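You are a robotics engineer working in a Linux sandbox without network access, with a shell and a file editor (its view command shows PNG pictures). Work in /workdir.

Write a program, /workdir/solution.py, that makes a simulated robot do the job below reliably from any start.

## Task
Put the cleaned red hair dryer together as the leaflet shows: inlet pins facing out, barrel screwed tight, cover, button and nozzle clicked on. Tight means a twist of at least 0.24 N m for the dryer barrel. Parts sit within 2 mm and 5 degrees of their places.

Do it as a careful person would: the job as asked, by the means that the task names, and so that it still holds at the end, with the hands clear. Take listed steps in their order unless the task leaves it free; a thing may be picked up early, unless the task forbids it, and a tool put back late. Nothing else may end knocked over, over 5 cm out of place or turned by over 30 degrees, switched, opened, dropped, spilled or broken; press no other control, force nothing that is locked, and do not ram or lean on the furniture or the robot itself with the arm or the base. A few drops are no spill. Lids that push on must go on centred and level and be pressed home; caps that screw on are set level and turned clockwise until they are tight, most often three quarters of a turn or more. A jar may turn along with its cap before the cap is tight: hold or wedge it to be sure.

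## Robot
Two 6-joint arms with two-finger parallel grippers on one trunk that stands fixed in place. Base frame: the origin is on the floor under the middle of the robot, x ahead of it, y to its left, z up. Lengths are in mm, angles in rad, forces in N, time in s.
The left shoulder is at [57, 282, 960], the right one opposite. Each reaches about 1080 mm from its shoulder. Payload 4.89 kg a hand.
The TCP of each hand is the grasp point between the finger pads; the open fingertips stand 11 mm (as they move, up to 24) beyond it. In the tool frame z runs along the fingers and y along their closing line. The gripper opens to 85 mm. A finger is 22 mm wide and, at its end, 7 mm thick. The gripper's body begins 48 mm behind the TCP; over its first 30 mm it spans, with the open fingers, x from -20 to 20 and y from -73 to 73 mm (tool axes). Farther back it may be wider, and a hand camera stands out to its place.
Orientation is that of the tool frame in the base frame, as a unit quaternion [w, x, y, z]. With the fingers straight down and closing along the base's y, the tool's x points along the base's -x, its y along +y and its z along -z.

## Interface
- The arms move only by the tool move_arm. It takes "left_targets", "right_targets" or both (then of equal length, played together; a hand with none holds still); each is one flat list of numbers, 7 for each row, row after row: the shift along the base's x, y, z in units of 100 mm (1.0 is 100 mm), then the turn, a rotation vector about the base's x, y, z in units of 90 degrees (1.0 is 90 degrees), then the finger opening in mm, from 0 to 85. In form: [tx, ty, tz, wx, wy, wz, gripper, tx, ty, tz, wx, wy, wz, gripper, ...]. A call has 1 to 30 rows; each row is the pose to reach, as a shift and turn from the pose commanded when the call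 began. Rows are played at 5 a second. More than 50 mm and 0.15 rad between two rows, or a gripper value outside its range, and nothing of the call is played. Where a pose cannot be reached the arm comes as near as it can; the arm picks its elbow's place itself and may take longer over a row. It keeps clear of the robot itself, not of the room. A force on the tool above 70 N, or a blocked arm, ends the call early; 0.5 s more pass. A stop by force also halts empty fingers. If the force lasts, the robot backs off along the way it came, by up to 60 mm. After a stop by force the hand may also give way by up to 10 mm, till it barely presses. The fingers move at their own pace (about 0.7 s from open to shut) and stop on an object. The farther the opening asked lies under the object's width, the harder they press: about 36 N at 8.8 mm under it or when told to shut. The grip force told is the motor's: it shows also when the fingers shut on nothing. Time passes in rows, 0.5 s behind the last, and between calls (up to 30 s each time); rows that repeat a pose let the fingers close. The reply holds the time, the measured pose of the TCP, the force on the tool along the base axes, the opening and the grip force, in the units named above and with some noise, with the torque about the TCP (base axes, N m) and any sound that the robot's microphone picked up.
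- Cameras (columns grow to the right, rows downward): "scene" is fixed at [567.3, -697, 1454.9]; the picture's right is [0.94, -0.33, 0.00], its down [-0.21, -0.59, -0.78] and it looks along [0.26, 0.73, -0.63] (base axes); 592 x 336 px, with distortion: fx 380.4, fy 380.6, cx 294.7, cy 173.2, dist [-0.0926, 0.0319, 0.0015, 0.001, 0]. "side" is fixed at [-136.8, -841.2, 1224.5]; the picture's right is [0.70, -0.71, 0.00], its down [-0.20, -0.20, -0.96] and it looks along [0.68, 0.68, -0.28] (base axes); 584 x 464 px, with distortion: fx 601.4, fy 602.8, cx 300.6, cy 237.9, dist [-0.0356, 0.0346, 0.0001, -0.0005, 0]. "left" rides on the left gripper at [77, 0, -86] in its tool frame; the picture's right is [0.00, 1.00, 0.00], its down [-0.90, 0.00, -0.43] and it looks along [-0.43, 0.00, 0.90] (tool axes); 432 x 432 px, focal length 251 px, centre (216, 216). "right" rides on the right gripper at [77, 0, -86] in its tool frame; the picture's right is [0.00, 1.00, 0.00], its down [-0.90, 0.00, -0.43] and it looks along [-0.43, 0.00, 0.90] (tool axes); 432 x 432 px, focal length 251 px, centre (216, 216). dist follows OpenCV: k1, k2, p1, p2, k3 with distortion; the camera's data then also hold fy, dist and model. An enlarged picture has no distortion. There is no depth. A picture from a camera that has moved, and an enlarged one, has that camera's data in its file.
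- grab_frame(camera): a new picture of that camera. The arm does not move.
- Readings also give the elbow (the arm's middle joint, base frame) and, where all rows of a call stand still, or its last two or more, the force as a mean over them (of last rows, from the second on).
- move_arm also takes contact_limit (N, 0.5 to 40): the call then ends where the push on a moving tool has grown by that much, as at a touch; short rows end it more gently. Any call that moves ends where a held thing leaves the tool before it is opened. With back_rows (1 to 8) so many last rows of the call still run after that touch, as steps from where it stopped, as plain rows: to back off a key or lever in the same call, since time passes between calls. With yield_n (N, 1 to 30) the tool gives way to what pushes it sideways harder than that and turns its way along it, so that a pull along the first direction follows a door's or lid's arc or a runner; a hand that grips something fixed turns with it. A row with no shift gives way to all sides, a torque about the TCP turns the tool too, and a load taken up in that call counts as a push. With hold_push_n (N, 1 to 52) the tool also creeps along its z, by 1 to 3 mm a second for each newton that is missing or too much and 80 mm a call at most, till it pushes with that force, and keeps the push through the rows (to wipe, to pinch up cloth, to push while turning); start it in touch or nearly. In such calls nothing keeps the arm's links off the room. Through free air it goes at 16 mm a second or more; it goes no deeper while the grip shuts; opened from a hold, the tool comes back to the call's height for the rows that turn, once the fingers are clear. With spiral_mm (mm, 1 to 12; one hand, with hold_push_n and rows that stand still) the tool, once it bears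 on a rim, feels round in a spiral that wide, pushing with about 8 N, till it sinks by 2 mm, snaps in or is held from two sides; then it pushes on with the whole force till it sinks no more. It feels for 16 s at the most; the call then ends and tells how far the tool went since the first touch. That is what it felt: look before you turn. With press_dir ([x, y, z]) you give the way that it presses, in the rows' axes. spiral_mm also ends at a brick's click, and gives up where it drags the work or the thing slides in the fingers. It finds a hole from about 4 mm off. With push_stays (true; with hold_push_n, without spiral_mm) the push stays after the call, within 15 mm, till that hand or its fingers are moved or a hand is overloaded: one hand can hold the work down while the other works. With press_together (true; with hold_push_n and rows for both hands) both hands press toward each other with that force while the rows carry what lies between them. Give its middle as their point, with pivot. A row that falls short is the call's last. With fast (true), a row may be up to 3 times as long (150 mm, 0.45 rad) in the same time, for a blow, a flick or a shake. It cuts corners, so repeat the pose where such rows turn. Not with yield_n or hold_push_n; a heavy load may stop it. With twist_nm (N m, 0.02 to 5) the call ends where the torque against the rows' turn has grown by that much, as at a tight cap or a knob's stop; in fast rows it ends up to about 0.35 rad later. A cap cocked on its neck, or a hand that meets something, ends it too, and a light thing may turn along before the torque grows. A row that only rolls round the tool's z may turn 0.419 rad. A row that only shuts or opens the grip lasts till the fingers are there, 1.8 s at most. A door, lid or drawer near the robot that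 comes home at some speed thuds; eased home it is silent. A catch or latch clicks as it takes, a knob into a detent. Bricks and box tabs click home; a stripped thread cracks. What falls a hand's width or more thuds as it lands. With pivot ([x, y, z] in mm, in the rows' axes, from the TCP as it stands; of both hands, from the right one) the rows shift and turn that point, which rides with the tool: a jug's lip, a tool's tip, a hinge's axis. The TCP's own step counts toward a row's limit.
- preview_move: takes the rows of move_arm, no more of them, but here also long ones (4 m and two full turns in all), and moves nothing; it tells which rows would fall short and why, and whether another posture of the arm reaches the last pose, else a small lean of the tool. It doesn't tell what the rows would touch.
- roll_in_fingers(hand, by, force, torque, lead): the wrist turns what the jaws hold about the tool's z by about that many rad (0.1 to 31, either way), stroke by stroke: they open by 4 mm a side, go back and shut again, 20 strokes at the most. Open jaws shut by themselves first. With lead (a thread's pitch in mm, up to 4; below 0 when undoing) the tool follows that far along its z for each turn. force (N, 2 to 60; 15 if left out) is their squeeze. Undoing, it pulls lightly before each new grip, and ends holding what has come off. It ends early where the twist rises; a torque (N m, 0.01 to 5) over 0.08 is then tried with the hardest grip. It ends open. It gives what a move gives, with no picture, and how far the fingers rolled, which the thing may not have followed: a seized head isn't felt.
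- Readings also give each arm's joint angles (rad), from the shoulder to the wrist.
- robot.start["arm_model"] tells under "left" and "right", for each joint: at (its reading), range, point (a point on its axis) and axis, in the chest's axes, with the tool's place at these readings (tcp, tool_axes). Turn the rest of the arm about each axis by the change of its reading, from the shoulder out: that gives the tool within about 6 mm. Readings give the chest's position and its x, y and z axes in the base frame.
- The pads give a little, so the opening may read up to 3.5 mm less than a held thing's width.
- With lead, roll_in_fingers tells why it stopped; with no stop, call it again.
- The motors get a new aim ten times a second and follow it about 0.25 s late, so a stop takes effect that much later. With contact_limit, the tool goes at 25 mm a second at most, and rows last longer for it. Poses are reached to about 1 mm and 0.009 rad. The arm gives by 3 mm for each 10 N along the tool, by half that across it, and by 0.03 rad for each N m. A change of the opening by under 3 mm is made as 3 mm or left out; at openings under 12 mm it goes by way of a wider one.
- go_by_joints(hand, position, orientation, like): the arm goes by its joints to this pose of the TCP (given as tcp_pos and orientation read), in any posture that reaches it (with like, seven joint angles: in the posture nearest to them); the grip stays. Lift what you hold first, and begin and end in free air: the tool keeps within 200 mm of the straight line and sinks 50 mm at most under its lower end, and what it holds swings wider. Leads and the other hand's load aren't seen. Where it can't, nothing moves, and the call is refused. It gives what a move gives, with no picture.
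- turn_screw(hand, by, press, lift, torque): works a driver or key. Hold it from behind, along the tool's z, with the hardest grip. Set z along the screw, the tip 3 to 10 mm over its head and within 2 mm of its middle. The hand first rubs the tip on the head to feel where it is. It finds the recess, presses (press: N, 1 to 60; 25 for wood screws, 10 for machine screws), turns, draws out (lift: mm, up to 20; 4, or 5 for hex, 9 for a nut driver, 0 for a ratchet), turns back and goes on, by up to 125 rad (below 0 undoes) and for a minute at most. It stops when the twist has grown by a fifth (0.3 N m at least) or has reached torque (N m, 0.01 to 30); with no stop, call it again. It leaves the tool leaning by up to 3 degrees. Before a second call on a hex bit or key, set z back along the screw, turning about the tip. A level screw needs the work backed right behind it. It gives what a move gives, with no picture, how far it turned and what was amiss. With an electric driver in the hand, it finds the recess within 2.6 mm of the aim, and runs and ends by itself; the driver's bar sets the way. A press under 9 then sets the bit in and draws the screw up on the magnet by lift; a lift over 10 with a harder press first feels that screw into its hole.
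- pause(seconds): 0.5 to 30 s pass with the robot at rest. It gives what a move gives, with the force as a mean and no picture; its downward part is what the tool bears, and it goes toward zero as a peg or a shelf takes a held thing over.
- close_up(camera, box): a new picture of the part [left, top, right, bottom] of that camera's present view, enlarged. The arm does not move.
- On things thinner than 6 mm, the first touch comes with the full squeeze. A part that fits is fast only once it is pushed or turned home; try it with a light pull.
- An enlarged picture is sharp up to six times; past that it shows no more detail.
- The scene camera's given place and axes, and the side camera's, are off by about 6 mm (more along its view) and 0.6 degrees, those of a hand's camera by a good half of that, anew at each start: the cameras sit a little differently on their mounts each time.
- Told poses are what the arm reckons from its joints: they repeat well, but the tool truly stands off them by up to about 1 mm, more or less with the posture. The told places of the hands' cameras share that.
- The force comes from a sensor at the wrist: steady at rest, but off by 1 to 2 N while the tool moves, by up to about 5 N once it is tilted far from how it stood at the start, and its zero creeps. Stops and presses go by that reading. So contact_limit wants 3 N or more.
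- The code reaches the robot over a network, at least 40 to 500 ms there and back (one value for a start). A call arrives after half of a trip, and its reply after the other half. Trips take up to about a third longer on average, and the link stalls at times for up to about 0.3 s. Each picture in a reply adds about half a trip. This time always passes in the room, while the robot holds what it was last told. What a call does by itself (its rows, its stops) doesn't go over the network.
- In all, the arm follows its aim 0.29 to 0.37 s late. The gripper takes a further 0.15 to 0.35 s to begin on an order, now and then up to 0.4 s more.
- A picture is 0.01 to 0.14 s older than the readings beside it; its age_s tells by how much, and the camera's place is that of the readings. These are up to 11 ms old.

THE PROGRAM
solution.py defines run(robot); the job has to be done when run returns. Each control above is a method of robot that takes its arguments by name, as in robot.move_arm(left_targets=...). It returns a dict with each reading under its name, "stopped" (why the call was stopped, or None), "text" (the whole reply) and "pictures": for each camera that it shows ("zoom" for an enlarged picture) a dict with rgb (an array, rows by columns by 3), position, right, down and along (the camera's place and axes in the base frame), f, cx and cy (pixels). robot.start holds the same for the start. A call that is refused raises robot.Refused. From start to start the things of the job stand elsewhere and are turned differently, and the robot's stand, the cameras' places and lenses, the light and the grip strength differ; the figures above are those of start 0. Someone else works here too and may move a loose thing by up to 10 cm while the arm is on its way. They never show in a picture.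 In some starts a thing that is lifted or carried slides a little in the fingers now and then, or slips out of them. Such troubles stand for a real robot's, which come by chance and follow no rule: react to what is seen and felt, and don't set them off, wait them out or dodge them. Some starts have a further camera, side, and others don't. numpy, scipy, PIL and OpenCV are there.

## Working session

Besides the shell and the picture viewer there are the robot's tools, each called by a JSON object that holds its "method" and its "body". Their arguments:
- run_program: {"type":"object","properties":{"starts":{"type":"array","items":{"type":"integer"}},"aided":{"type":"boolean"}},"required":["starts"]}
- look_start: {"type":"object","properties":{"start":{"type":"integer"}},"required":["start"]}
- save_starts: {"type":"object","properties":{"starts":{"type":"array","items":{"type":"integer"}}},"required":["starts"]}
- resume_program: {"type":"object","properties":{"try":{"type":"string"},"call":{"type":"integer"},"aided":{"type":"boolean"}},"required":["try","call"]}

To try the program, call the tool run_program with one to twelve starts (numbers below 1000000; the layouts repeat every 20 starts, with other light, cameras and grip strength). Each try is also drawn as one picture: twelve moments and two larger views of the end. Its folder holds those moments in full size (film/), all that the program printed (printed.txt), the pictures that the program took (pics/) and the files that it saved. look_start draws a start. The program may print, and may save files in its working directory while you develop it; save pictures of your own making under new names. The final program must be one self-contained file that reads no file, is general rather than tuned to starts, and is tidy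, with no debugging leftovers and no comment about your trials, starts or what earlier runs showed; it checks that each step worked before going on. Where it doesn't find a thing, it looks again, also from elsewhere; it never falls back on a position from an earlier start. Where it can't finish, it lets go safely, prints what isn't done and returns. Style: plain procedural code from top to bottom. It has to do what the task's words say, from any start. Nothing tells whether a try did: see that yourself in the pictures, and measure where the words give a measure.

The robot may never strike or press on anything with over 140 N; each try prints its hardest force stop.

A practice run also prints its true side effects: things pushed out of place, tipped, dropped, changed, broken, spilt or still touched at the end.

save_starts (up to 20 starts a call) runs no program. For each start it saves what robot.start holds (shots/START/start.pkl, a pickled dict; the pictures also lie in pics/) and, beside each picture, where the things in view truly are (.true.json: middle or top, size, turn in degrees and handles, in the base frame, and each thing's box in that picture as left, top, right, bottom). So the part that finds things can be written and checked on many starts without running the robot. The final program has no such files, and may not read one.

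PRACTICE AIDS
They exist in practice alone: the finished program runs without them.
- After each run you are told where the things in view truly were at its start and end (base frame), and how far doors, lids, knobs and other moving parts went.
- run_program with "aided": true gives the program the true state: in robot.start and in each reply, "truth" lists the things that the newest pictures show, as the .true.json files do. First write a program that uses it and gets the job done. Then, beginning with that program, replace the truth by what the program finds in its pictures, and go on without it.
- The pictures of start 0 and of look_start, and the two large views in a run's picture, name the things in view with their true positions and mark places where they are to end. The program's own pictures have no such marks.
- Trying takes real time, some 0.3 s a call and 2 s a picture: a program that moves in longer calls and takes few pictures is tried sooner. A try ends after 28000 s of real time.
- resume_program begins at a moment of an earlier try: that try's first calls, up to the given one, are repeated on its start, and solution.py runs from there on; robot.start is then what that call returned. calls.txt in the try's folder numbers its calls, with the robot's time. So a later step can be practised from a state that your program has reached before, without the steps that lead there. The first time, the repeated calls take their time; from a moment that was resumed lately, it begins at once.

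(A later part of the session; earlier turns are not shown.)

```bash
cd /workdir && cat src/00_head.py src/10_mesh.py src/20_parts.py
```

```text
"""Assembles the red hair dryer in the order of its leaflet.

Parts are found in the hand cameras by matching small edge models, stood upright where they lie or are out of
reach, measured again in the fingers, fitted by feel and checked by eye. Lengths are in mm, angles in degrees.
"""
from functools import lru_cache
from itertools import product

import cv2
import numpy as np
from scipy.spatial.transform import Rotation

HANDS = ("left", "right")
X, Y, Z = np.eye(3)


# ---------------------------------------------------------------- poses (4 x 4 matrices)

def unit(v):
    v = np.asarray(v, float)
    return v / (np.linalg.norm(v, axis=-1, keepdims=True) + 1e-12)


def shift(x=0.0, y=0.0, z=0.0):
    pose = np.eye(4)
    pose[:3, 3] = x, y, z
    return pose


def spin(rotvec):
    """A turn about the origin, given as a rotation vector in rad."""
    pose = np.eye(4)
    pose[:3, :3] = cv2.Rodrigues(np.asarray(rotvec, float))[0]
    return pose


def turn(axis, degrees):
    return spin(unit(axis) * np.radians(degrees))


def about(point, motion):
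    """The same motion with its centre moved to the point."""
    return shift(*point) @ motion @ shift(*-np.asarray(point, float))


def placed(pose, point):
    pose = pose.copy()
    pose[:3, 3] = point
    return pose


def inv(pose):
    return np.linalg.inv(pose)


def apply(pose, points):
    return np.asarray(points) @ pose[:3, :3].T + pose[:3, 3]


def rotvec_between(start, end):
    return Rotation.from_matrix(end[:3, :3] @ start[:3, :3].T).as_rotvec()


def angle(a, b):
    return np.degrees(np.arccos(np.clip(unit(a) @ unit(b), -1, 1)))


def heading(v):
    return np.degrees(np.arctan2(v[1], v[0]))


def align(a, b):
    """The shortest turn that takes direction a to direction b."""
    axis = np.cross(unit(a), unit(b))
    if np.linalg.norm(axis) < 1e-6:
        axis = np.cross(a, X if abs(unit(a)[0]) < 0.9 else Y)
    return turn(axis, angle(a, b))


def between(start, end, share):
    pose = spin(rotvec_between(start, end) * share) @ start
    return placed(pose, start[:3, 3] + share * (end[:3, 3] - start[:3, 3]))


# ---------------------------------------------------------------- shapes

def circle(radius, z, x=0.0, y=0.0, n=40):
    a = np.arange(n) * 2 * np.pi / n
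    return np.stack([x + radius * np.cos(a), y + radius * np.sin(a), np.full(n, float(z))], 1)


def loft(colour, rings):
    """A skin over closed rings of points. Outside is on the right as the rings follow each other."""
    a = np.array(rings, float)
    b = np.roll(a, -1, 1)
    normal = unit(np.cross(b[1:] - a[:-1], a[1:] - b[:-1]))
    faces = np.concatenate([np.stack([a[:-1], b[:-1], b[1:]], 2), np.stack([a[:-1], b[1:], a[1:]], 2)])
    lengthwise = np.stack([a[:-1], a[1:], normal, np.roll(normal, 1, 1)], 2)
    round_about = np.stack([a[1:-1], b[1:-1], normal[:-1], normal[1:]], 2)
    edges = np.concatenate([lengthwise, round_about]).reshape(-1, 4, 3)
    return dict(colour=colour, faces=faces.reshape(-1, 3, 3), edges=edges, drawn=False)


def lathe(colour, profile, x=0.0, y=0.0, n=40):
    """A round solid from (radius, height) pairs that run from below, up the outside and inward over the top."""
    return loft(colour, [circle(r, z, x, y, n) for r, z in profile])


def tube(colour, inner, outer, low, high, x=0.0, y=0.0, n=40):
    profile = [(inner, low), (outer, low), (outer, high), (inner, high)]
    return lathe(colour, profile + ([(inner, low), (outer, low)] if inner else []), x, y, n)


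def block(colour, xs, ys, zs, bevel=0.0):
    def ring(inset, z):
        (x0, x1), (y0, y1), c = np.add(xs, (inset, -inset)), np.add(ys, (inset, -inset)), bevel - inset
        corners = [(x0 + c, y0), (x1 - c, y0), (x1, y0 + c), (x1, y1 - c), (x1 - c, y1), (x0 + c, y1), (x0, y1 - c),
                   (x0, y0 + c)]
        return [(x, y, z) for x, y in corners[::1 if bevel else 2]]

    low, high = zs
    sides = [ring(0, low + bevel), ring(0, high - bevel)]
    if bevel:
        sides = [ring(bevel, low)] + sides + [ring(bevel, high)]
    caps = [[(np.mean(xs), np.mean(ys), z)] * len(sides[0]) for z in zs]
    return loft(colour, caps[:1] + sides + caps[1:])


def mark(ring, normal=Z):
    """A closed line that shows on a flat face: a hole's or a slot's rim, or the border of a colour."""
    normals = np.broadcast_to(normal, ring.shape)
    return dict(colour=None, faces=np.zeros((0, 3, 3)), drawn=True,
                edges=np.stack([ring, np.roll(ring, -1, 0), normals, normals], 1))


def moved(pose, solid):
    edges = np.concatenate([apply(pose, solid["edges"][:, :2]), solid["edges"][:, 2:] @ pose[:3, :3].T], 1)
    return dict(solid, faces=apply(pose, solid["faces"]), edges=edges)


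def shape(*solids, spacing=2.5):
    """Joins solids, and spreads sample points over their edges and their faces."""
    edges = np.concatenate([s["edges"] for s in solids])
    drawn = np.concatenate([np.full(len(s["edges"]), s["drawn"]) for s in solids])
    length = np.linalg.norm(edges[:, 1] - edges[:, 0], axis=1)
    bend = np.sum(edges[:, 2] * edges[:, 3], 1)
    keep = (length > 0.7) & (drawn | (bend < 0.9999)) & (np.linalg.norm(edges[:, 2:], axis=2).min(1) > 0.5)
    edges, sharp, length = edges[keep], (drawn | (bend < 0.6))[keep], length[keep]
    count = np.ceil(length / spacing).astype(int)
    i = np.repeat(np.arange(len(edges)), count)
    share = (np.concatenate([np.arange(n) for n in count]) + 0.5) / count[i]
    step = edges[i, 1] - edges[i, 0]

    faces = np.concatenate([s["faces"] for s in solids])
    colours = np.concatenate([[s["colour"]] * len(s["faces"]) for s in solids])
    normals = np.cross(faces[:, 1] - faces[:, 0], faces[:, 2] - faces[:, 0])
    area = np.linalg.norm(normals, axis=1) / 2
    faces, colours, normals, area = (v[area > 1e-3] for v in (faces, colours, unit(normals), area))
    j = np.searchsorted(np.cumsum(area), np.arange(2, area.sum(), 4.0))
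    mix = np.random.default_rng(0).dirichlet((1, 1, 1), len(j))
    return dict(points=edges[i, 0] + share[:, None] * step, tangents=unit(step), normals=edges[i, 2:],
                sharp=sharp[i], length=(length / count)[i], faces=faces, face_normals=normals,
                corners=np.unique(faces.reshape(-1, 3).round(3), axis=0),
                skin=np.einsum("ij,ijk->ik", mix, faces[j]), skin_normals=normals[j], skin_colours=colours[j])


# ---------------------------------------------------------------- the dryer's parts, each upright on its own origin

PIN_OFFSET = 4.4


def housing_shape():
    walls = [block("red", (33, 164), ys, (10, 30)) for ys in ((-18, -15.5), (15.5, 18))]
    ribs = [block("black", xs, (-14.5, 14.5), (12, 29.4)) for xs in ((65.3, 66.3), (93.6, 98), (125.6, 132.2))]
    posts = [block("red", (160.6, 163.6), ys, (12, 30)) for ys in ((-14.5, -9.2), (9.2, 14.5))]
    return shape(tube("red", 31.6, 37, 0, 48), tube("black", 31.6, 33.6, 48, 58),
                 lathe("red", [(3, 2), (3, 44), (1.1, 47), (0, 47)], n=16),
                 block("red", (36, 164), (-15.5, 15.5), (9.5, 12)), *walls, *ribs, *posts)


def switch_shape(colour):
    return shape(block(colour, (-12, 12), (-14, 14), (0, 26), 1.2),
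                 lathe(colour, [(5.5, 26), (5.5, 35), (4.2, 37), (0, 37)], n=24))


def inlet_shape():
    pins = [moved(shift(13, y, 13) @ turn(Y, 90), mark(circle(1.85, 0, n=12))) for y in (-PIN_OFFSET, PIN_OFFSET)]
    return shape(block("black", (-13, 13), (-14, 14), (0, 26), 1.2), *pins)


def button_shape():
    return shape(lathe("white", [(0, 8), (3.6, 8), (3.6, 0), (7, 0), (7, 10.8), (5.8, 12), (0, 12)], n=24))


def cover_shape():
    return shape(block("red", (-62, 62), (-18, 18), (0, 11)), tube("white", 0, 2.75, 11, 18.5, -45.7, 0, 16),
                 mark(circle(6.4, 11, -22, 0, 24)), mark(circle(6.4, 11, 10, 0, 24)))


def guard_shape():
    rings = [tube("grey", r - 1, r + 1, 1.5, 1.6) for r in (11.9, 16.4, 20.9, 25.4, 29.3)]
    return shape(tube("grey", 3.5, 7.5, 0, 10.8, n=24), *rings)


def fan_shape():
    blade = block("white", (7, 28), (-8, 8), (-0.4, 0.4))
    blades = [moved(turn(Z, k * 360 / 7) @ shift(z=5.2) @ turn(X, 37.5), blade) for k in range(7)]
    return shape(tube("white", 3.5, 7.5, 0, 20.5, n=24), *blades)


def motor_shape():
    return shape(lathe("black", [(0, 0), (31, 0), (31, 5.5), (33.4, 5.5), (33.4, 7.6), (0, 7.6)]),
                 lathe("grey", [(14.1, 7.6), (14.1, 34), (12, 36.8), (0, 36.8)]),
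                 mark(circle(10.4, 36.8)), *[mark(circle(r, 7.6)) for r in (26.4, 22.1, 18.1)])


def coil_shape():
    fins = [moved(turn(Z, a), block("tan", (-18.7, 18.7), (-0.7, 0.7), (33.5, 66))) for a in (0, 60, 120)]
    return shape(tube("grey", 0, 19, 0, 33.5), tube("black", 17, 18.6, 37, 59.5), *fins)


def barrel_shape():
    outside = [(34, 0), (37, 0), (37, 15), (27, 40), (26.9, 90), (24.7, 90), (24.7, 102), (23.1, 102)]
    bands = [mark(circle(37.1, z), unit(circle(1, 0))) for z in (3.2, 11)]
    return shape(lathe("red", outside + [(23.1, 40), (34, 12), (34, 0), (37, 0)]), *bands)


def grille_shape():
    profile = [(0, 0), (22.5, 0), (22.5, 6), (24.7, 6), (24.7, 7.6), (7, 7.6), (7, 17), (5.6, 19), (2.8, 19.9), (0, 20)]
    return shape(lathe("grey", profile), *[mark(circle(r, 7.6)) for r in (19.6, 16.2, 13.9, 11.7)])


def nozzle_shape():
    unit_ring = circle(1, 0)
    oval = np.sign(unit_ring) * np.abs(unit_ring) ** 0.4
    outer, inner = oval * (33, 6.6, 0) + 66 * Z, oval * (31.4, 5, 0) + 66 * Z
    mouth = [circle(25.2, 0), circle(28.2, 0)]
    return shape(loft("black", mouth + [circle(28.2, 27.5), outer, inner, circle(25.2, 27.5)] + mouth))


def pinch(anchor, width, depths, fitting=(), axis=Y):
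    """A place to hold a part: the fingers close along the axis, with their tips some depth beyond the anchor.

    The fitting depths are those at which, held from above, it can be put into its seat.
    """
    return dict(anchor=np.array(anchor, float), width=width, depths=depths, fitting=fitting, axis=axis)


def part(model, seat, pinches, folds=0, repeat=0, lying=(), stops=(), drop=0.0, clicks=()):
    """Describes a part.

    seat: its place in the housing's frame, which has x along the handle.
    folds: in how many ways it fits there in a full turn about its axis; 0 if in any.
    repeat: the turn about its axis after which it looks the same; 0 if it always does.
    lying: the turns that take it from upright to its other ways of resting.
    stops: the tilts at which it may be let go when it can't be stood upright at once.
    drop: how far over its seat it is let go, because the fingers reach no deeper.
    clicks: the points that it is pressed home at.
    """
    return dict(model=model, seat=shift(*seat), pinches=pinches, folds=folds, repeat=repeat,
                rests=[np.eye(4), *lying], stops=stops, drop=drop, clicks=clicks)


def switch(colour, x):
    return part(switch_shape(colour), (x, 0, 12),
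                [pinch((0, 0, 13), 28, (4, 0, -4), [-6]), pinch((0, 0, 13), 24, (4, 0, -4), axis=X)],
                folds=2, repeat=180, lying=[turn(Y, 90), turn(X, 90)], stops=[90])


def disc_part(model, seat, hub, rim, overturned, repeat=0, drop=0.0):
    """A flat round part with a hub; hub and rim are (height, width), overturned is its tilt with the hub down."""
    pinches = [pinch((0, 0, hub[0]), hub[1], (4.5, 3, 1.5), (4.5, 3)), pinch((0, 0, rim[0]), rim[1], (5, 3, 1.5))]
    return part(model, (0, 0, seat), pinches, repeat=repeat, lying=[turn(Y, overturned), turn(Y, 180)],
                stops=(40, 55, 66), drop=drop)


PARTS = {
    "cord inlet": part(inlet_shape(), (146.4, 0, 12),
                       [pinch((0, 0, 13), 28, (4, 0, -4), [-6]), pinch((0, 0, 13), 26, (4, 0, -4), [-6], X),
                        pinch((0, 0, 13), 26, (4, 0, -4), axis=Z)],
                       folds=1, repeat=360, lying=[turn(X, 90), turn(Y, 90), turn(Y, -90)], stops=[90]),
    "fan switch": switch("blue", 111.8),
    "heat switch": switch("yellow", 80),
    "handle cover": part(cover_shape(), (102, 0, 30),
                         [pinch((x, 0, 7), 36, (4.5, 3, 1.5, 0, -2), (4.5, 3, 1.5) * (abs(x) < 30))
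                          for x in (0, -20, 20, -48, 48)],
                         folds=1, repeat=360, lying=[turn(X, 90), turn(X, -90), turn(Y, 175)], stops=(30, 45, 60),
                         clicks=[(-6, 0, 11)]),
    "cool button": part(button_shape(), (56.3, 0, 41), [pinch((0, 0, 7.5), 14, (4.5, 2.5, 0), (4.5, 2.5))],
                        lying=[turn(Y, 90), turn(Y, 180)], stops=[90], clicks=[(0, 0, 12)]),
    "lint filter": disc_part(shape(tube("green", 7.5, 30.3, 0, 4.4), tube("white", 3.5, 7.5, 0, 14.4, n=24)), 3,
                             (11, 15), (2.2, 60.6), 156, drop=7),
    "hair guard": disc_part(guard_shape(), 17.4, (8, 15), (1, 60.6), 158),
    "fan wheel": disc_part(fan_shape(), 28.2, (17, 15), (5, 56), 153, repeat=360 / 7),
    "dryer motor": part(motor_shape(), (0, 0, 52.5),
                        [pinch((0, 0, 27), 28.2, (12, 8, 4), (12, 8)), pinch((0, 0, 5), 66.8, (8, 4))],
                        lying=[turn(Y, 125), turn(Y, 180)], stops=(25, 40, 125)),
    "heater coil": part(coil_shape(), (0, 0, 60), [pinch((0, 0, 28), 38, (8, 4), [4])], repeat=60,
                        lying=[turn(Y, 90)], stops=[90]),
    "heat sleeve": part(shape(tube("tan", 20.2, 21.8, 0, 70)), (0, 0, 60), [pinch((0, 0, 50), 43.6, (10, 6), [6])],
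                        lying=[turn(Y, 90)]),
    "dryer barrel": part(barrel_shape(), (0, 0, 48), [pinch((0, 0, 72), 54, (14, 8), [8]), pinch((0, 0, 58), 54, [14])],
                         lying=[turn(Y, 98), turn(Y, 90), turn(Y, 180)], stops=[98]),
    "front grille": disc_part(grille_shape(), 144, (14, 14), (5, 49.4), 148),
    "dryer nozzle": part(nozzle_shape(), (0, 0, 138),
                         [pinch((0, 0, 20), 56.4, (8, 4), (8, 4), turn(Z, a)[:3, 1]) for a in (0, 20, -20, 40, -40)]
                         + [pinch((0, 0, 14), 56.4, (8, 4), axis=X), pinch((0, 0, 58), 66, (14, 8), axis=X)],
                         folds=2, repeat=180, lying=[turn(X, 90), turn(X, 120), turn(Y, 95)], stops=(20, 90),
                         clicks=[(0, 0, 66)]),
}
MODELS = {name: p["model"] for name, p in PARTS.items()}
MODELS["housing"] = housing_shape()
BOARD_HALF, BOARD_THICKNESS, BOARD_MIDDLE = np.array([350.0, 115.0]), 12.0, np.array([50.0, 55.0])
```

```bash
cd /workdir && cat src/30_vision.py src/40_arm.py src/50_world.py
```

```text
# ---------------------------------------------------------------- measuring a shape's pose in pictures

def make_view(picture, eye):
    """A picture with its edge strengths, and the pose of the camera that took it (x right, y down, z ahead)."""
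    rgb = np.asarray(picture["rgb"], np.float32)
    smooth = cv2.GaussianBlur(np.log(rgb + 12), (0, 0), 1.0)
    gx, gy = (cv2.Sobel(smooth, cv2.CV_32F, dx, 1 - dx, scale=1 / 8) for dx in (1, 0))
    return dict(eye=eye, f=picture["f"], centre=np.array([picture["cx"], picture["cy"]]), rgb=rgb, gx=gx, gy=gy,
                grain=max(0.004, float(np.median(np.linalg.norm(gx, axis=2)))), screens=[])


def seen_in(frame, view):
    """The same view, with its poses given in another frame."""
    back = inv(frame)
    return dict(view, eye=back @ view["eye"], screens=[(model, back @ pose) for model, pose in view["screens"]])


def pixels(view, points):
    q = apply(inv(view["eye"]), points)
    return view["centre"] + view["f"] * q[..., :2] / np.maximum(q[..., 2:], 1.0)


def in_picture(view, uv, border=3):
    return np.all((uv > border) & (uv < np.array(view["rgb"].shape[1::-1]) - border), axis=-1)


def sample(image, uv):
    """The image's values at an array (rows, columns, 2) of pixel positions."""
    return cv2.remap(image, (uv - 0.5).astype(np.float32), None, cv2.INTER_LINEAR, borderMode=cv2.BORDER_CONSTANT)


def hidden(model, eye, points, slack=1.0):
    """Which points lie behind the model as seen from the eye; all in the model's frame."""
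    faces = model["faces"][np.sum(model["face_normals"] * (eye - model["faces"][:, 0]), 1) > 0] - eye
    rays = points - eye
    reach = np.linalg.norm(rays, axis=1)
    rays = rays / reach[:, None]
    sides = np.cross(faces, np.roll(faces, -1, 1))
    ray, face = np.nonzero((rays @ sides[:, 0].T < 0) & (rays @ sides[:, 1].T < 0) & (rays @ sides[:, 2].T < 0))
    normal = sides[face].sum(1)
    depth = np.sum(normal * faces[face, 0], 1) / np.sum(normal * rays[ray], 1)
    result = np.zeros(len(points), bool)
    result[ray[(depth > 0) & (depth < reach[ray] - slack)]] = True
    return result


def screened(view, points, others=()):
    """Which points are out of the picture, or behind the gripper or other (model, pose) pairs."""
    eye = view["eye"][:3, 3]
    result = ~in_picture(view, pixels(view, points))
    for model, pose in list(view["screens"]) + list(others):
        back = inv(pose)
        result |= hidden(model, apply(back, eye), apply(back, points))
    return result


def outline(model, pose, eye):
    """Indices of the edge samples that show from the eye: creases that face it, and silhouettes."""
    eye = apply(inv(pose), eye)
    facing = np.einsum("ijk,ik->ij", model["normals"], eye - model["points"]) > 0
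    i = np.nonzero((facing[:, 0] != facing[:, 1]) | (model["sharp"] & facing[:, 0]))[0]
    lifted = model["points"][i] + 0.25 * unit(model["normals"][i].sum(1))
    return i[~hidden(model, eye, lifted, 0.3)]


def edge_matches(model, pose, view, span, others=()):
    """Looks across each visible model edge, span mm to either side, for edges in the picture.

    Gives the points, the directions of search, the points' weights, and offsets and strengths of what was found.
    """
    eye = view["eye"][:3, 3]
    i = outline(model, pose, eye)
    i = i[~screened(view, apply(pose, model["points"][i]), others)]
    if len(i) < 5:
        return None
    points, tangents = apply(pose, model["points"][i]), model["tangents"][i] @ pose[:3, :3].T
    across = np.cross(unit(points - eye), tangents)
    weight = model["length"][i] * np.linalg.norm(across, axis=1)
    across = unit(across)
    step = 0.8 * np.linalg.norm(points.mean(0) - eye) / view["f"]
    offsets = np.arange(-int(span / step) - 2, int(span / step) + 3) * step
    uv = pixels(view, points)
    along = unit(pixels(view, points + 0.1 * tangents) - uv)[:, None, :, None]
    line = uv[:, None] + offsets[None, :, None] * (pixels(view, points + 0.1 * across) - uv)[:, None] * 10
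    gx, gy = sample(view["gx"], line), sample(view["gy"], line)
    strength = np.linalg.norm(gy * along[:, :, 0] - gx * along[:, :, 1], axis=2)
    askew = np.linalg.norm(gx * along[:, :, 0] + gy * along[:, :, 1], axis=2)
    before, here, after = strength[:, :-2], strength[:, 1:-1], strength[:, 2:]
    peak = (here > before) & (here >= after)
    found = offsets[1:-1] + step * peak * 0.5 * (after - before) / np.maximum(2 * here - before - after, 1e-9)
    clean = peak * np.maximum(0, here - 1.5 * askew[:, 1:-1] - view["grain"])
    return points, across, weight, found, clean / (clean + 3 * view["grain"])


def pull(match, drift, width):
    """For each point, the offset of the picture's edge that it most likely belongs to, and how sure that is."""
    _, _, weight, found, strength = match
    likely = strength * np.exp(-0.5 * ((found - drift[:, None]) / width) ** 2)
    keen = likely ** 3
    return np.sum(keen * found, 1) / (keen.sum(1) + 1e-12) - drift, weight * likely.max(1)


def agreement(model, pose, views, others=(), width=0.45):
    """The share of the model's visible edges that the pictures confirm."""
    confirmed, total = 0.0, 30.0
    for view in views:
        match = edge_matches(model, pose, view, 3 * width, others)
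        if match:
            confirmed += pull(match, np.zeros(len(match[0])), width)[1].sum()
            total += match[2].sum()
    return confirmed / total


def fit(model, pose, views, others=(), widths=(3.0, 1.6, 0.8, 0.4), stiff=(0.02,) * 6):
    """Moves the model till its edges lie on those in the pictures. Stiff holds back shifts and turns (x, y, z)."""
    for width in widths:
        matches = [m for m in (edge_matches(model, pose, v, 3 * width, others) for v in views) if m]
        if not matches:
            break
        pivot = apply(pose, model["corners"].mean(0))
        levers = [np.hstack([m[1], np.cross(m[0] - pivot, m[1]) / 30]) for m in matches]
        change = np.zeros(6)
        for _ in range(5):
            left, right = np.diag(stiff) * 1.0, -np.multiply(stiff, change)
            for match, lever in zip(matches, levers):
                offset, trust = pull(match, lever @ change, width)
                left += lever.T @ (lever * trust[:, None])
                right += lever.T @ (offset * trust)
            change += np.linalg.solve(left, right)
        pose = shift(*change[:3]) @ about(pivot, spin(change[3:] / 30)) @ pose
    return pose


# ---------------------------------------------------------------- the arms

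DOWN = turn(Y, 180)  # fingers straight down, closing along the base's y
CAMERA = shift(77, 0, -86) @ turn(Y, -25.45) @ turn(Z, 90)  # in the tool's frame, as built
EYE = {hand: CAMERA for hand in HANDS}  # the same, as measured
UPPER_ARM, FOREARM, WRIST_OFFSET, WRIST_LINK, HAND_LENGTH = 425.0, 392.0, 134.0, 100.0, 242.0
MAX_SPAN, MAX_ROLL = 809.0, 163.0


def side(hand):
    return 1.0 if hand == "left" else -1.0


def shoulder(hand):
    return np.array([60.0, 420.0 * side(hand), 960.0])


def posture(hand, tool):
    """Inverse kinematics: the roll joint's angle and the places of elbow and wrist, or None if out of reach."""
    wrist = tool[:3, 3] - HAND_LENGTH * tool[:3, 2] - shoulder(hand)
    distance = np.hypot(wrist[0], wrist[1])
    if distance < 300:
        return None
    swing = np.arctan2(wrist[1], wrist[0]) + side(hand) * np.arcsin(WRIST_OFFSET / distance)
    out, across = np.array([np.cos(swing), np.sin(swing), 0]), np.array([-np.sin(swing), np.cos(swing), 0])
    link = unit(np.cross(tool[:3, 2], across))
    bend = wrist - WRIST_LINK * link
    u, z = bend @ out, bend[2]
    span = np.hypot(u, z)
    roll = heading([-link @ tool[:3, 0], -link @ tool[:3, 1]])
    if not 330 < span < MAX_SPAN or abs(tool[:3, 2] @ across) > 0.9 or abs(roll) > MAX_ROLL or link @ out < -0.1:
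        return None
    lift = np.arctan2(z, u) + np.arccos((span ** 2 + UPPER_ARM ** 2 - FOREARM ** 2) / (2 * span * UPPER_ARM))
    elbow = UPPER_ARM * (np.cos(lift) * out + np.sin(lift) * Z)
    forearm_end = u * out + z * Z
    joints = [wrist, bend, forearm_end, 0.7 * forearm_end + 0.3 * elbow, 0.35 * forearm_end + 0.65 * elbow, elbow]
    return dict(roll=roll, span=span, joints=np.array(joints) + shoulder(hand))


def tip_length(opening):
    """How far the fingertips stand beyond the TCP."""
    return float(np.interp(opening, (14, 28, 42, 55, 70, 85), (24.6, 24.0, 22.6, 20.3, 16.6, 11.6)))


def gripper_boxes(opening):
    """The hand as boxes in the tool's frame: rows of low and high corners, with the two pads first."""
    half, tip = opening / 2, tip_length(opening)
    finger = [((-11, half, tip - 38), (11, half + 6.7, tip)), ((-8, half + 6.7, tip - 44), (8, half + 14, tip - 6)),
              ((-14, half + 2, tip - 58), (14, half + 35, tip - 43))]
    for share in (0.17, 0.5, 0.83):
        y, z = half + 8 + share * (5 - half), tip - 45 - share * (tip + 37)
        finger.append(((-20, y - 10, z - 11), (20, y + 10, z + 11)))
        y, z = half + 28 + share * (38 - half), tip - 52 - share * (22 + tip + 0.25 * opening)
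        finger.append(((-14, y - 12, z - 11), (14, y + 9, z + 11)))
    right = np.array(finger, float)
    left = np.sort(right * (1, -1, 1), axis=1)
    body = [((-20, -43, -100), (20, 43, -49)), ((-38, -38, -200), (38, 38, -100)), ((62, -16, -122), (103, 16, -83)),
            ((38, -6, -132), (62, 6, -105)), ((-58, -20, -128), (-28, 20, -84))]
    return np.concatenate([right[:1], left[:1], right[1:], left[1:], body])


@lru_cache(None)
def gripper_cloud(opening):
    """Points on the hand's outside, and the height each should keep over things."""
    points, height = [], []
    for k, (low, high) in enumerate(gripper_boxes(opening)):
        steps = np.ceil((high - low) / (4 if k < 2 else 9)).astype(int) + 1
        grid = np.stack(np.meshgrid(*[np.linspace(a, b, n) for a, b, n in zip(low, high, steps)]), -1).reshape(-1, 3)
        grid = grid[np.any(np.isclose(grid, low) | np.isclose(grid, high), axis=1)]
        if k < 2:  # the pads' tips are chamfered
            grid[:, 0] *= np.where(grid[:, 2] > high[2] - 1, 0.75, 1)
        points.append(grid)
        height.append(np.clip((tip_length(opening) - grid[:, 2]) / 8, 0.8, 8))
    return np.concatenate(points), np.concatenate(height)


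@lru_cache(None)
def gripper_shape(opening):
    """What the hand hides from its own camera."""
    return shape(*[block("black", *zip(low - 0.8, high + 0.8)) for low, high in gripper_boxes(opening)[:-4]], spacing=20)



def open_pads_shape():
    """The two finger pads at the widest opening, each a rubber face on a backing."""
    face = np.array([(10.93, -25.93), (-10.93, -25.93), (-10.93, 8.31), (-8.02, 11.5), (8.02, 11.5), (10.93, 8.31)])

    def slab(y0, y1):
        return loft("black", [[(k * x, y, k * z) for x, z in face] for y, k in ((y0, 0), (y0, 1), (y1, 1), (y1, 0))])

    return shape(slab(42.78, 44.31), slab(44.31, 49.44), slab(-44.31, -42.78), slab(-49.44, -44.31), spacing=1.5)

# ---------------------------------------------------------------- what stands where, and ways that keep clear of it

WHERE = {}  # the pose of the housing and of each part that has been found and is not in a hand
HELD = {}  # for a hand that holds a part: its name, and its pose in the tool's frame
CELL, GRID_ORIGIN, GRID_SIZE = 2.0, np.array([150.0, -900.0]), (600, 900)
ROOM = dict(table=740.0, fixed=np.full(GRID_SIZE, 860.0, np.float32))  # heights of all but the dryer's parts
MARGINS = (2, 4, 7, 12, 20)


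def cells(points):
    index = ((points[..., :2] - GRID_ORIGIN) / CELL).astype(int)
    return np.clip(index[..., 0], 0, GRID_SIZE[0] - 1), np.clip(index[..., 1], 0, GRID_SIZE[1] - 1)


def grid_points():
    i, j = np.indices(GRID_SIZE)
    return np.stack([GRID_ORIGIN[0] + (i + 0.5) * CELL, GRID_ORIGIN[1] + (j + 0.5) * CELL, np.zeros(GRID_SIZE)], -1)


def disc(radius):
    n = int(round(radius / CELL))
    return cv2.getStructuringElement(cv2.MORPH_ELLIPSE, (2 * n + 1, 2 * n + 1))


def board_distance(points):
    """How far the points lie beyond the board's ends and its long sides; negative on the board."""
    return np.abs(apply(inv(WHERE["housing"]), points)[..., :2] - BOARD_MIDDLE) - BOARD_HALF


def ground(points):
    """The height of the board or the table under the points."""
    return ROOM["table"] + BOARD_THICKNESS * (board_distance(points).max(-1) < 0)


def settled(model, pose):
    """The pose raised or lowered till the model rests on the board or the table."""
    points = apply(pose, np.concatenate([model["corners"], model["skin"][::6]]))
    return shift(z=np.max(ground(points) - points[:, 2])) @ pose


def relief(without=()):
    """Height maps of everything but the named parts: as it is, and widened by each margin and by the arm's radius."""
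    heights = ROOM["fixed"].copy()
    for name, pose in WHERE.items():
        if name not in without:
            points = apply(pose, np.concatenate([MODELS[name]["skin"], MODELS[name]["points"]]))
            np.maximum.at(heights, cells(points), points[:, 2].astype(np.float32))
    heights = cv2.morphologyEx(heights, cv2.MORPH_CLOSE, np.ones((3, 3)))
    maps = {margin: cv2.dilate(heights, disc(margin)) for margin in MARGINS}
    return {0: heights, "arm": cv2.dilate(maps[20], disc(36)), **maps}


def margin_of(points, maps):
    """The widest margin that all the points keep, sideways, from things as high as they are; 0 if none."""
    at = cells(points)
    return next((m for m in MARGINS[::-1] if np.all(points[:, 2] > maps[m][at])), 0)


def clearance(hand, tool, opening, maps, load=None, height=0.0):
    """The margin that the hand and its load keep in this pose; 0 if they would touch, or the arm can't get there."""
    arm = posture(hand, tool)
    if arm is None or np.any(arm["joints"][:, 2] - 62 < maps["arm"][cells(arm["joints"])]):
        return 0
    cloud, keep = gripper_cloud(round(opening))
    points = apply(tool, cloud) - np.outer(keep + height, Z)
    if load is not None:
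        points = np.concatenate([points, apply(tool @ load[1], MODELS[load[0]]["skin"][::8]) + (2.5 - height) * Z])
    return margin_of(points, maps)


def leaning(tool):
    """Splits an orientation into a lean of the fingers from straight down, and a heading before that."""
    lean = align(-Z, tool[:3, 2])
    return rotvec_between(np.eye(4), lean), heading(-(inv(lean) @ tool)[:3, 0])


def sweep(hand, start, end, step=28.0, angle_step=7.0):
    """Poses from start to end along a straight line, rolling the way round that the wrist allows."""
    (lean0, yaw0), (lean1, yaw1) = leaning(start), leaning(end)
    yaws = []
    for pose, yaw in ((start, yaw0), (end, yaw1)):
        middle = heading(pose[:3, 3] - shoulder(hand)) + 10 * side(hand)
        arm = posture(hand, pose)
        near = middle + arm["roll"] if arm else middle
        yaws.append(near + (yaw - near + 180) % 360 - 180)
    way = end[:3, 3] - start[:3, 3]
    amount = np.hypot(yaws[1] - yaws[0], np.degrees(np.linalg.norm(lean1 - lean0)))
    amount = max(amount, np.degrees(np.linalg.norm(rotvec_between(start, end))))
    count = int(max(np.linalg.norm(way) / step, amount * 1.15 / angle_step)) + 1
    return [placed(spin(lean0 + s * (lean1 - lean0)) @ turn(Z, yaws[0] + s * (yaws[1] - yaws[0])) @ DOWN,
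                   start[:3, 3] + s * way) for s in np.arange(1, count + 1) / count]


def raised(hand, tool, height):
    """The pose with its TCP lifted to that height, drawn in toward the shoulder if the arm's reach needs it."""
    inward = unit((shoulder(hand) - tool[:3, 3]) * (1, 1, 0))
    lifted = shift(z=max(0.0, height - tool[2, 3])) @ tool
    options = [shift(*inward * d) @ lifted for d in range(0, 160, 6)]
    return next((pose for pose in options if posture(hand, pose)), lifted)


def find_way(hand, start, goal, opening, maps, load=None):
    """Poses that go up, across and down from start to goal, as low as keeps well clear; None if there are none."""
    best, best_margin = None, 0
    for height in [min(start[2, 3], goal[2, 3])] + [ROOM["table"] + h for h in range(90, 400, 30)]:
        if height < min(start[2, 3], goal[2, 3]):
            continue
        up, over = raised(hand, start, height), raised(hand, goal, height)
        across = sweep(hand, up, over)
        if min(clearance(hand, pose, opening, maps, load, 16) for pose in [up] + across) < 12:
            continue
        legs = sweep(hand, start, up, 12)[1:] + sweep(hand, over, goal, 12)[:-1]
        margin = min([clearance(hand, pose, opening, maps, load) for pose in legs] + [7])
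        if margin > best_margin:
            rise = [] if np.allclose(start, up) else sweep(hand, start, up, 20)
            drop = [] if np.allclose(goal, over) else sweep(hand, over, goal, 20)
            best, best_margin = rise + across + drop, margin
        if margin >= 4:
            break
    return best
```

```bash
cd /workdir && cat src/60_motion.py src/70_plan.py
```

```text
# ---------------------------------------------------------------- moving and looking

LINK = dict(robot=None, reading={})
AIM = {}  # the pose that each hand was last told to take
OPENING = {}  # the opening that each hand was last told to have


class Trouble(Exception):
    """A step did not go as planned; the caller looks again and tries anew."""


def act(control, **arguments):
    robot = LINK["robot"]
    try:
        reply = getattr(robot, control)(**arguments)
    except robot.Refused as refusal:
        raise Trouble(f"{control} was refused: {refusal}") from refusal
    LINK["reading"].update(reply)
    return reply


def reading(hand, what):
    return np.array(LINK["reading"][f"{hand}_{what}"], float)


def tool_pose(hand):
    pose = shift(*reading(hand, "tcp_pos"))
    pose[:3, :3] = Rotation.from_quat(np.roll(reading(hand, "orientation"), -1)).as_matrix()
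    return pose


def play(hand, poses, opening=None, **options):
    """Plays up to 30 poses as one call, and keeps track of where the hand is aimed."""
    start = AIM[hand]
    opening = OPENING[hand] = OPENING[hand] if opening is None else float(np.clip(opening, 0, 85))
    rows = [[*(pose[:3, 3] - start[:3, 3]) / 100, *rotvec_between(start, pose) / (np.pi / 2), opening] for pose in poses]
    reply = act("move_arm", **{f"{hand}_targets": [float(v) for row in rows for v in row]}, **options)
    now = tool_pose(hand)
    strayed = (np.linalg.norm(now[:3, 3] - poses[-1][:3, 3]) > 2.5
               or np.linalg.norm(rotvec_between(now, poses[-1])) > 0.02)
    if reply["stopped"] or strayed or "hold_push_n" in options:
        AIM[hand] = now
    else:
        AIM[hand] = between(poses[-1], now, 0.25)
    return reply


def follow(hand, poses, opening=None):
    """Plays any number of poses through free air."""
    for k in range(0, len(poses), 20):
        reply = play(hand, poses[k:k + 20], opening)
        if reply["stopped"]:
            raise Trouble(f"the {hand} arm was stopped: {reply['stopped']}")
    if np.linalg.norm(tool_pose(hand)[:3, 3] - poses[-1][:3, 3]) > 8:
        raise Trouble(f"the {hand} arm fell short of its goal")


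def line(start, end, step):
    count = int(np.clip(np.linalg.norm(end[:3, 3] - start[:3, 3]) / step + 1, 1, 28))
    count = max(count, int(np.linalg.norm(rotvec_between(start, end)) / 0.1) + 1)
    return [between(start, end, k / count) for k in range(1, count + 1)]


def set_fingers(hand, opening):
    return play(hand, [AIM[hand]] * 3, opening)


def parked(hand):
    return placed(turn(Y, -15) @ DOWN, (500, 300 * side(hand), 1080))


def travel(hand, goal, opening=None, without=()):
    """Takes the hand and what it holds to the goal, clear of everything but the named parts."""
    other = HANDS[1 - HANDS.index(hand)]
    if np.linalg.norm(AIM[other][:3, 3] - parked(other)[:3, 3]) > 30 and not np.allclose(goal, parked(hand)):
        travel(other, parked(other))
    width = max(float(reading(hand, "width")), 0 if opening is None else opening)
    way = find_way(hand, AIM[hand], goal, width, relief(without), HELD.get(hand))
    if way is None:
        raise Trouble(f"the {hand} arm has no clear way")
    follow(hand, way, opening)


def photograph(hand, box):
    """An enlarged picture of a box of the hand camera's view, with the fingers noted as hiding part of it."""
    picture = act("close_up", camera=hand, box=[int(v) for v in box])["pictures"]["zoom"]
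    view = make_view(picture, tool_pose(hand) @ EYE[hand])
    view["screens"] = [(gripper_shape(round(float(reading(hand, "width")))), tool_pose(hand))]
    return view


def calibrate(hand):
    """Measures how the hand's camera sits, from how it sees the open fingers."""
    pads, EYE[hand] = open_pads_shape(), CAMERA
    boxes = ((80, 170, 352, 432), (60, 245, 195, 380), (237, 245, 372, 380))
    views = [dict(photograph(hand, box), eye=CAMERA, screens=[]) for box in boxes]
    rough = [fit(pads, shift(*offset), views[:1], widths=(4, 3, 2, 1.2, 0.6), stiff=(0.02,) * 3 + (30,) * 3)
             for offset in ((0, 0, 0), (4, 0, 0), (-4, 0, 0), (0, 4, 0), (0, -4, 0))]
    pose = max(rough, key=lambda p: agreement(pads, p, views[:1]))
    pose = fit(pads, pose, views, widths=(0.8, 0.5, 0.3, 0.25, 0.2))
    if agreement(pads, pose, views, width=0.25) < 0.45:
        raise Trouble(f"the {hand} camera does not make out the fingers")
    EYE[hand] = inv(pose) @ CAMERA


def picture_of(hand, points, border=10.0):
    """A picture that just takes in the points and a border round them."""
    q = apply(inv(tool_pose(hand) @ EYE[hand]), points)
    depth = np.maximum(q[:, 2:], 20)
    uv = 216 + 251 * q[:, :2] / depth
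    size = int(np.clip(np.ptp(uv, axis=0).max() + 2 * border * 251 / depth.mean(), 72, 432))
    corner = np.clip((uv.min(0) + uv.max(0) - size) / 2, 0, 432 - size).astype(int)
    return photograph(hand, [*corner, *(corner + size)])


def in_sight(eye, points, heights):
    """The share of the points that nothing in the height map hides from the eye."""
    rays = points[:, None] + np.arange(8, 200, 3.0)[:, None] * unit(eye - points)[:, None]
    return np.mean(np.all(rays[..., 2] > heights[cells(rays)], axis=1))


def viewpoint(hand, points, seen_from=(), without=(), facing=None, slant=40.0):
    """A tool pose whose camera sees the points well, and from another side than the directions seen_from."""
    maps, clear = relief(), relief(without)[0]
    middle = (points.min(0) + points.max(0)) / 2
    spread = np.linalg.norm(points - middle, axis=1).max()
    probes = points[::max(1, len(points) // 24)]
    options = []
    for yaw, pitch, row, distance in product(range(-150, 180, 20), (10, -5, -20, -35), (120, 195), (175, 225, 290, 360)):
        tool = turn(Z, yaw) @ turn(Y, pitch) @ DOWN
        ray = unit((tool @ CAMERA)[:3, :3] @ (0, (row - 216) / 251, 1))
        tool = placed(tool, middle - distance * ray - apply(tool, CAMERA[:3, 3]))
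        if spread / distance > (0.42 if row < 150 else 0.27) or not posture(hand, tool):
            continue
        apart = min([angle(ray, d) for d in seen_from] + [50])
        cost = (distance / 120 + abs(angle(ray, -Z) - slant) / 25 + (50 - apart) / 10
                + np.linalg.norm(rotvec_between(AIM[hand], tool)) * 0.25
                + (0 if facing is None else angle(-ray, facing) / 12))
        options.append((cost, tool, ray))
    best = None
    for cost, tool, ray in sorted(options, key=lambda o: o[0]):
        if best and cost > best[0]:
            break
        if clearance(hand, tool, 85, maps, height=25) >= 20:
            cost += 6 * (1 - in_sight(apply(tool, CAMERA[:3, 3]), probes, clear))
            if best is None or cost < best[0]:
                best = cost, tool, ray
    if best is None:
        raise Trouble(f"the {hand} camera has no view of {middle.round()}")
    return best[1:]


def survey(hand, ys, x=750.0, height=1090.0, pitch=-10.0):
    """Pictures of the table from well above it, one at each y."""
    views = []
    for y in ys:
        travel(hand, placed(turn(Y, pitch) @ DOWN, (x, y, height)), 85)
        views.append(photograph(hand, (86, 0, 346, 260)))
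    return views



# ---------------------------------------------------------------- choosing grasps

ASSEMBLED = ["housing"]


def skin_of(name, pose=None):
    return apply(WHERE[name] if pose is None else pose, MODELS[name]["skin"])


def room_for_hand(name, grasp, width):
    """Whether the part leaves room for the hand when that holds it in this pose (given in the part's frame)."""
    points = apply(inv(grasp), MODELS[name]["skin"])
    across, beyond = np.abs(points[:, 0]), points[:, 2] - tip_length(width)
    alongside = (across < 12) & (beyond < 1) & (across + beyond < 9.6)
    boxes = gripper_boxes(width)[2:, :, None]
    inside = np.all((points > boxes[:, 0] + 0.5) & (points < boxes[:, 1] - 0.5), axis=2)
    return not inside.any() and np.all(np.abs(points[alongside, 1]) < width / 2 + 0.8)


@lru_cache(None)
def grasps(name):
    """All ways to hold the part: the tool's pose in its frame, the width, how poor the hold is, if it can be fitted."""
    is_round, found = PARTS[name]["folds"] == 0, []
    for order, p in enumerate(PARTS[name]["pinches"]):
        swings = range(0, 181 if is_round else 360, 10)
        ways = [(0, d, k, True) for k, d in enumerate(p["fitting"])]
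        ways += [(swing, d, k, False) for swing in swings for k, d in enumerate(p["depths"])]
        for swing, depth, rank, fitting in ways:
            along = apply(turn(p["axis"], swing), -Z if p["axis"][2] == 0 else X)
            pose = shift(*p["anchor"] + (depth - tip_length(p["width"])) * along)
            pose[:3, :3] = np.stack([np.cross(p["axis"], along), p["axis"], along], 1)
            if fitting or room_for_hand(name, pose, p["width"]):
                found += [dict(pose=turn(Z, yaw) @ pose @ turn(Z, flip), width=p["width"], fitting=fitting,
                               reach=tip_length(p["width"]) - depth, cost=0.6 * rank + 0.3 * min(order, 2))
                          for yaw in range(0, 360 if is_round else 1, 10) for flip in (0, 180)[:2 - (is_round and not swing)]]
    return found


def strain(hand, tool):
    """A small cost for poses near the ends of the arm's reach or its wrist's roll; None if out of reach."""
    arm = posture(hand, tool)
    return arm and abs(arm["roll"]) / 250 + max(0, arm["span"] - 770) / 40


def best_opening(hand, tool, width, maps):
    """The opening that leaves most room on the way in to a grasp, and that room; 0 if there is none."""
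    best = 0, 0
    if clearance(hand, tool, width, maps):
        for gap in (7, 4.5, 2.5):
            opening = min(85, width + 2 * gap)
            if gap > best[1]:
                room = min(clearance(hand, tool @ shift(z=-back), opening, maps) for back in (0, 12, 25, 40))
                best = max(best, (opening, min(room, gap)), key=lambda option: option[1])
    return best


def seat_poses(name):
    folds = PARTS[name]["folds"]
    return [WHERE["housing"] @ PARTS[name]["seat"] @ turn(Z, yaw) for yaw in np.arange(0, 360, 360 / (folds or 24))]


def rise_over_seat(name, seat):
    """How far the part has to be over its seat to be clear of what is already assembled."""
    points = skin_of(name, seat)[::4]
    heights = relief([n for n in WHERE if n not in ASSEMBLED])[2]
    return max(0.0, float(np.max(heights[cells(points)] - points[:, 2])))


def choose_seat(hand, name, held, width, rise, maps):
    """Of the part's equal seats, the one that the hand gets it into best: (cost, turn about its axis), or None."""
    options = []
    for k, seat in enumerate(seat_poses(name)):
        tool = shift(z=PARTS[name]["drop"]) @ seat @ inv(held)
        costs = [strain(hand, shift(z=up) @ tool) for up in (0, rise + 20)]
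        if None not in costs:
            side_on = abs(tool[:3, 0] @ WHERE["housing"][:3, 0]) * (PARTS[name]["folds"] == 0)
            options.append((max(costs) + 0.3 * side_on, k, tool))
    return next(((cost, k) for cost, k, tool in sorted(options, key=lambda o: o[0])
                 if clearance(hand, tool, width + 10, maps) >= 4), None)


def plan_fitting(name, without=()):
    """The best hand, grasp and opening to take the part in and put it straight into its seat; None if none will do."""
    maps, loose_maps = relief([name, *without]), relief([name, *without, *ASSEMBLED])
    rise, seating, best = rise_over_seat(name, seat_poses(name)[0]), {}, None
    for grasp, hand in product([g for g in grasps(name) if g["fitting"]], HANDS):
        tool = WHERE[name] @ grasp["pose"]
        effort = strain(hand, tool)
        if effort is None or angle(tool[:3, 2], -Z) > 60:
            continue
        key = hand, (grasp["pose"][2, 3] if PARTS[name]["folds"] == 0 else id(grasp))
        if key not in seating:
            seating[key] = choose_seat(hand, name, inv(grasp["pose"]), grasp["width"], rise, loose_maps)
        if seating[key] is None or (best and grasp["cost"] + effort + seating[key][0] > best["cost"]):
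            continue
        opening, room = best_opening(hand, tool, grasp["width"], maps)
        cost = grasp["cost"] + effort + seating[key][0] + 7 / max(room, 1e-3) - 1
        if room and (best is None or cost < best["cost"]):
            best = dict(cost=cost, name=name, hand=hand, grasp=grasp, approach=grasp["pose"], opening=opening, rest=None)
    return best


def free_spots(hand, without):
    """Level, free places within easy reach of this hand and of the left one, which reaches all seats; best first."""
    points, heights = grid_points()[::2, ::2], relief(without)[0][::2, ::2]
    floor = ground(points)
    uneven = cv2.morphologyEx(floor.astype(np.float32), cv2.MORPH_GRADIENT, np.ones((3, 3))) > 1
    level, free = (cv2.distanceTransform(mask.astype(np.uint8), cv2.DIST_L2, 3) * 2 * CELL
                   for mask in (~uneven, np.abs(heights - floor) < 1))
    merit = np.minimum(free, 100) - np.linalg.norm((points - WHERE["housing"][:3, 3])[..., :2], axis=2) / 12
    for arm in (hand, "left"):
        reach = np.linalg.norm((points - shoulder(arm))[..., :2], axis=2)
        merit -= 2 * np.maximum(0, reach - 850) + np.maximum(0, 620 - reach)
    merit[(level < 42) | (free < 45)] = -np.inf
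    spots = []
    while len(spots) < 5 and merit.max() > -np.inf:
        at = np.unravel_index(merit.argmax(), merit.shape)
        spots.append(points[at] + floor[at] * Z)
        merit[np.linalg.norm(points - points[at], axis=2) < 60] = -np.inf
    return spots


def choose_spot(hand, name, held, width, rest, spots, maps):
    """A pose in which the hand can stand the part down as it should rest; None if there is none."""
    middle = apply(rest, MODELS[name]["corners"].mean(0))
    for spot in spots:
        poses = [settled(MODELS[name], shift(*spot) @ turn(Z, yaw) @ shift(*-middle) @ rest) for yaw in range(0, 360, 20)]
        options = [(strain(hand, pose @ inv(held)), k) for k, pose in enumerate(poses)]
        for _, k in sorted((effort + 0.5 * poses[k][0, 2], k) for effort, k in options if effort is not None):
            tool = shift(z=1) @ poses[k] @ inv(held)
            away = [tool, tool @ shift(z=-40), shift(z=50) @ tool]
            if clearance(hand, tool, width, maps) and min(clearance(hand, t, width + 14, maps) for t in away) >= 7:
                return poses[k]
    return None


def rests_from(name, grasp):
    """The ways the part may be stood down from this grasp, each with a cost: upright, nearer to that, or as it lies."""
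    up = WHERE[name][2, :3]
    tilt, options = angle(up, Z), [(0, np.eye(4))]
    for stop, sign in product(PARTS[name]["stops"], (1, -1)):
        rest = turn(grasp["pose"][:3, 1], sign * stop)
        if stop < tilt - 40 and angle(rest[:3, 2], Z) > 10:
            options.append((4 + stop / 12, rest))
    return options + [(16, align(up, Z))] * int(tilt > 45)


def plan_standing(name, without=()):
    """The best way to take the part and stand it down on a free spot, upright or nearer to that; None if none."""
    maps, spots = relief([name, *without]), {hand: free_spots(hand, [name, *without]) for hand in HANDS}
    options, places, best = [], {}, None
    for grasp, skew in product(grasps(name), (0, 6, -6) if PARTS[name]["folds"] else (0,)):
        approach = grasp["pose"] @ about(grasp["reach"] * Z, turn(X, skew)) if skew else grasp["pose"]
        tool = WHERE[name] @ approach
        if tool[2, 2] < -0.4 and abs(tool[2, 1]) < 0.5:
            for cost, rest in rests_from(name, grasp):
                leans = np.degrees(np.arccos(np.clip([-tool[2, 2], -(rest @ grasp["pose"])[2, 2]], -1, 1)))
                if leans[1] < 78:
                    cost += grasp["cost"] + leans @ leans / 1500 + 3 * abs(tool[2, 1]) + abs(skew) / 4
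                    options.append((cost, grasp, approach, rest))
    for (cost, grasp, approach, rest), hand in product(sorted(options, key=lambda o: o[0]), HANDS):
        tool = WHERE[name] @ approach
        effort = strain(hand, tool)
        if effort is None or (best and cost + effort > best["cost"]):
            continue
        opening, room = best_opening(hand, tool, grasp["width"], maps)
        cost += effort + 7 / max(room, 1e-3) - 1
        if room and (best is None or cost < best["cost"]):
            key = hand, *(rest @ grasp["pose"])[2].round(2), grasp["width"], rest[2, 2]
            if key not in places:
                places[key] = choose_spot(hand, name, inv(grasp["pose"]), grasp["width"], rest, spots[hand], maps)
            if places[key] is not None:
                best = dict(cost=cost, name=name, hand=hand, grasp=grasp, approach=approach, opening=opening, rest=rest)
    return best


def plan_next(name):
    """The next move toward fitting the part: fitting it, standing it up, or clearing away a part that is in the way."""
    middles = {n: skin_of(n).mean(0) for n in WHERE if n not in ASSEMBLED}
    places = middles.pop(name), seat_poses(name)[0][:3, 3]
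    distance = {n: min(np.linalg.norm((middle - place)[:2]) for place in places) for n, middle in middles.items()}
    neighbours = sorted((n for n in distance if distance[n] < 150), key=distance.get)
    for planner in (plan_fitting, plan_standing):
        plan = planner(name)
        for count in range(1, len(neighbours) + 1):
            if plan is None and planner(name, neighbours[:count]):
                plan = plan_standing(neighbours[count - 1])
        if plan:
            return plan
    return None
```

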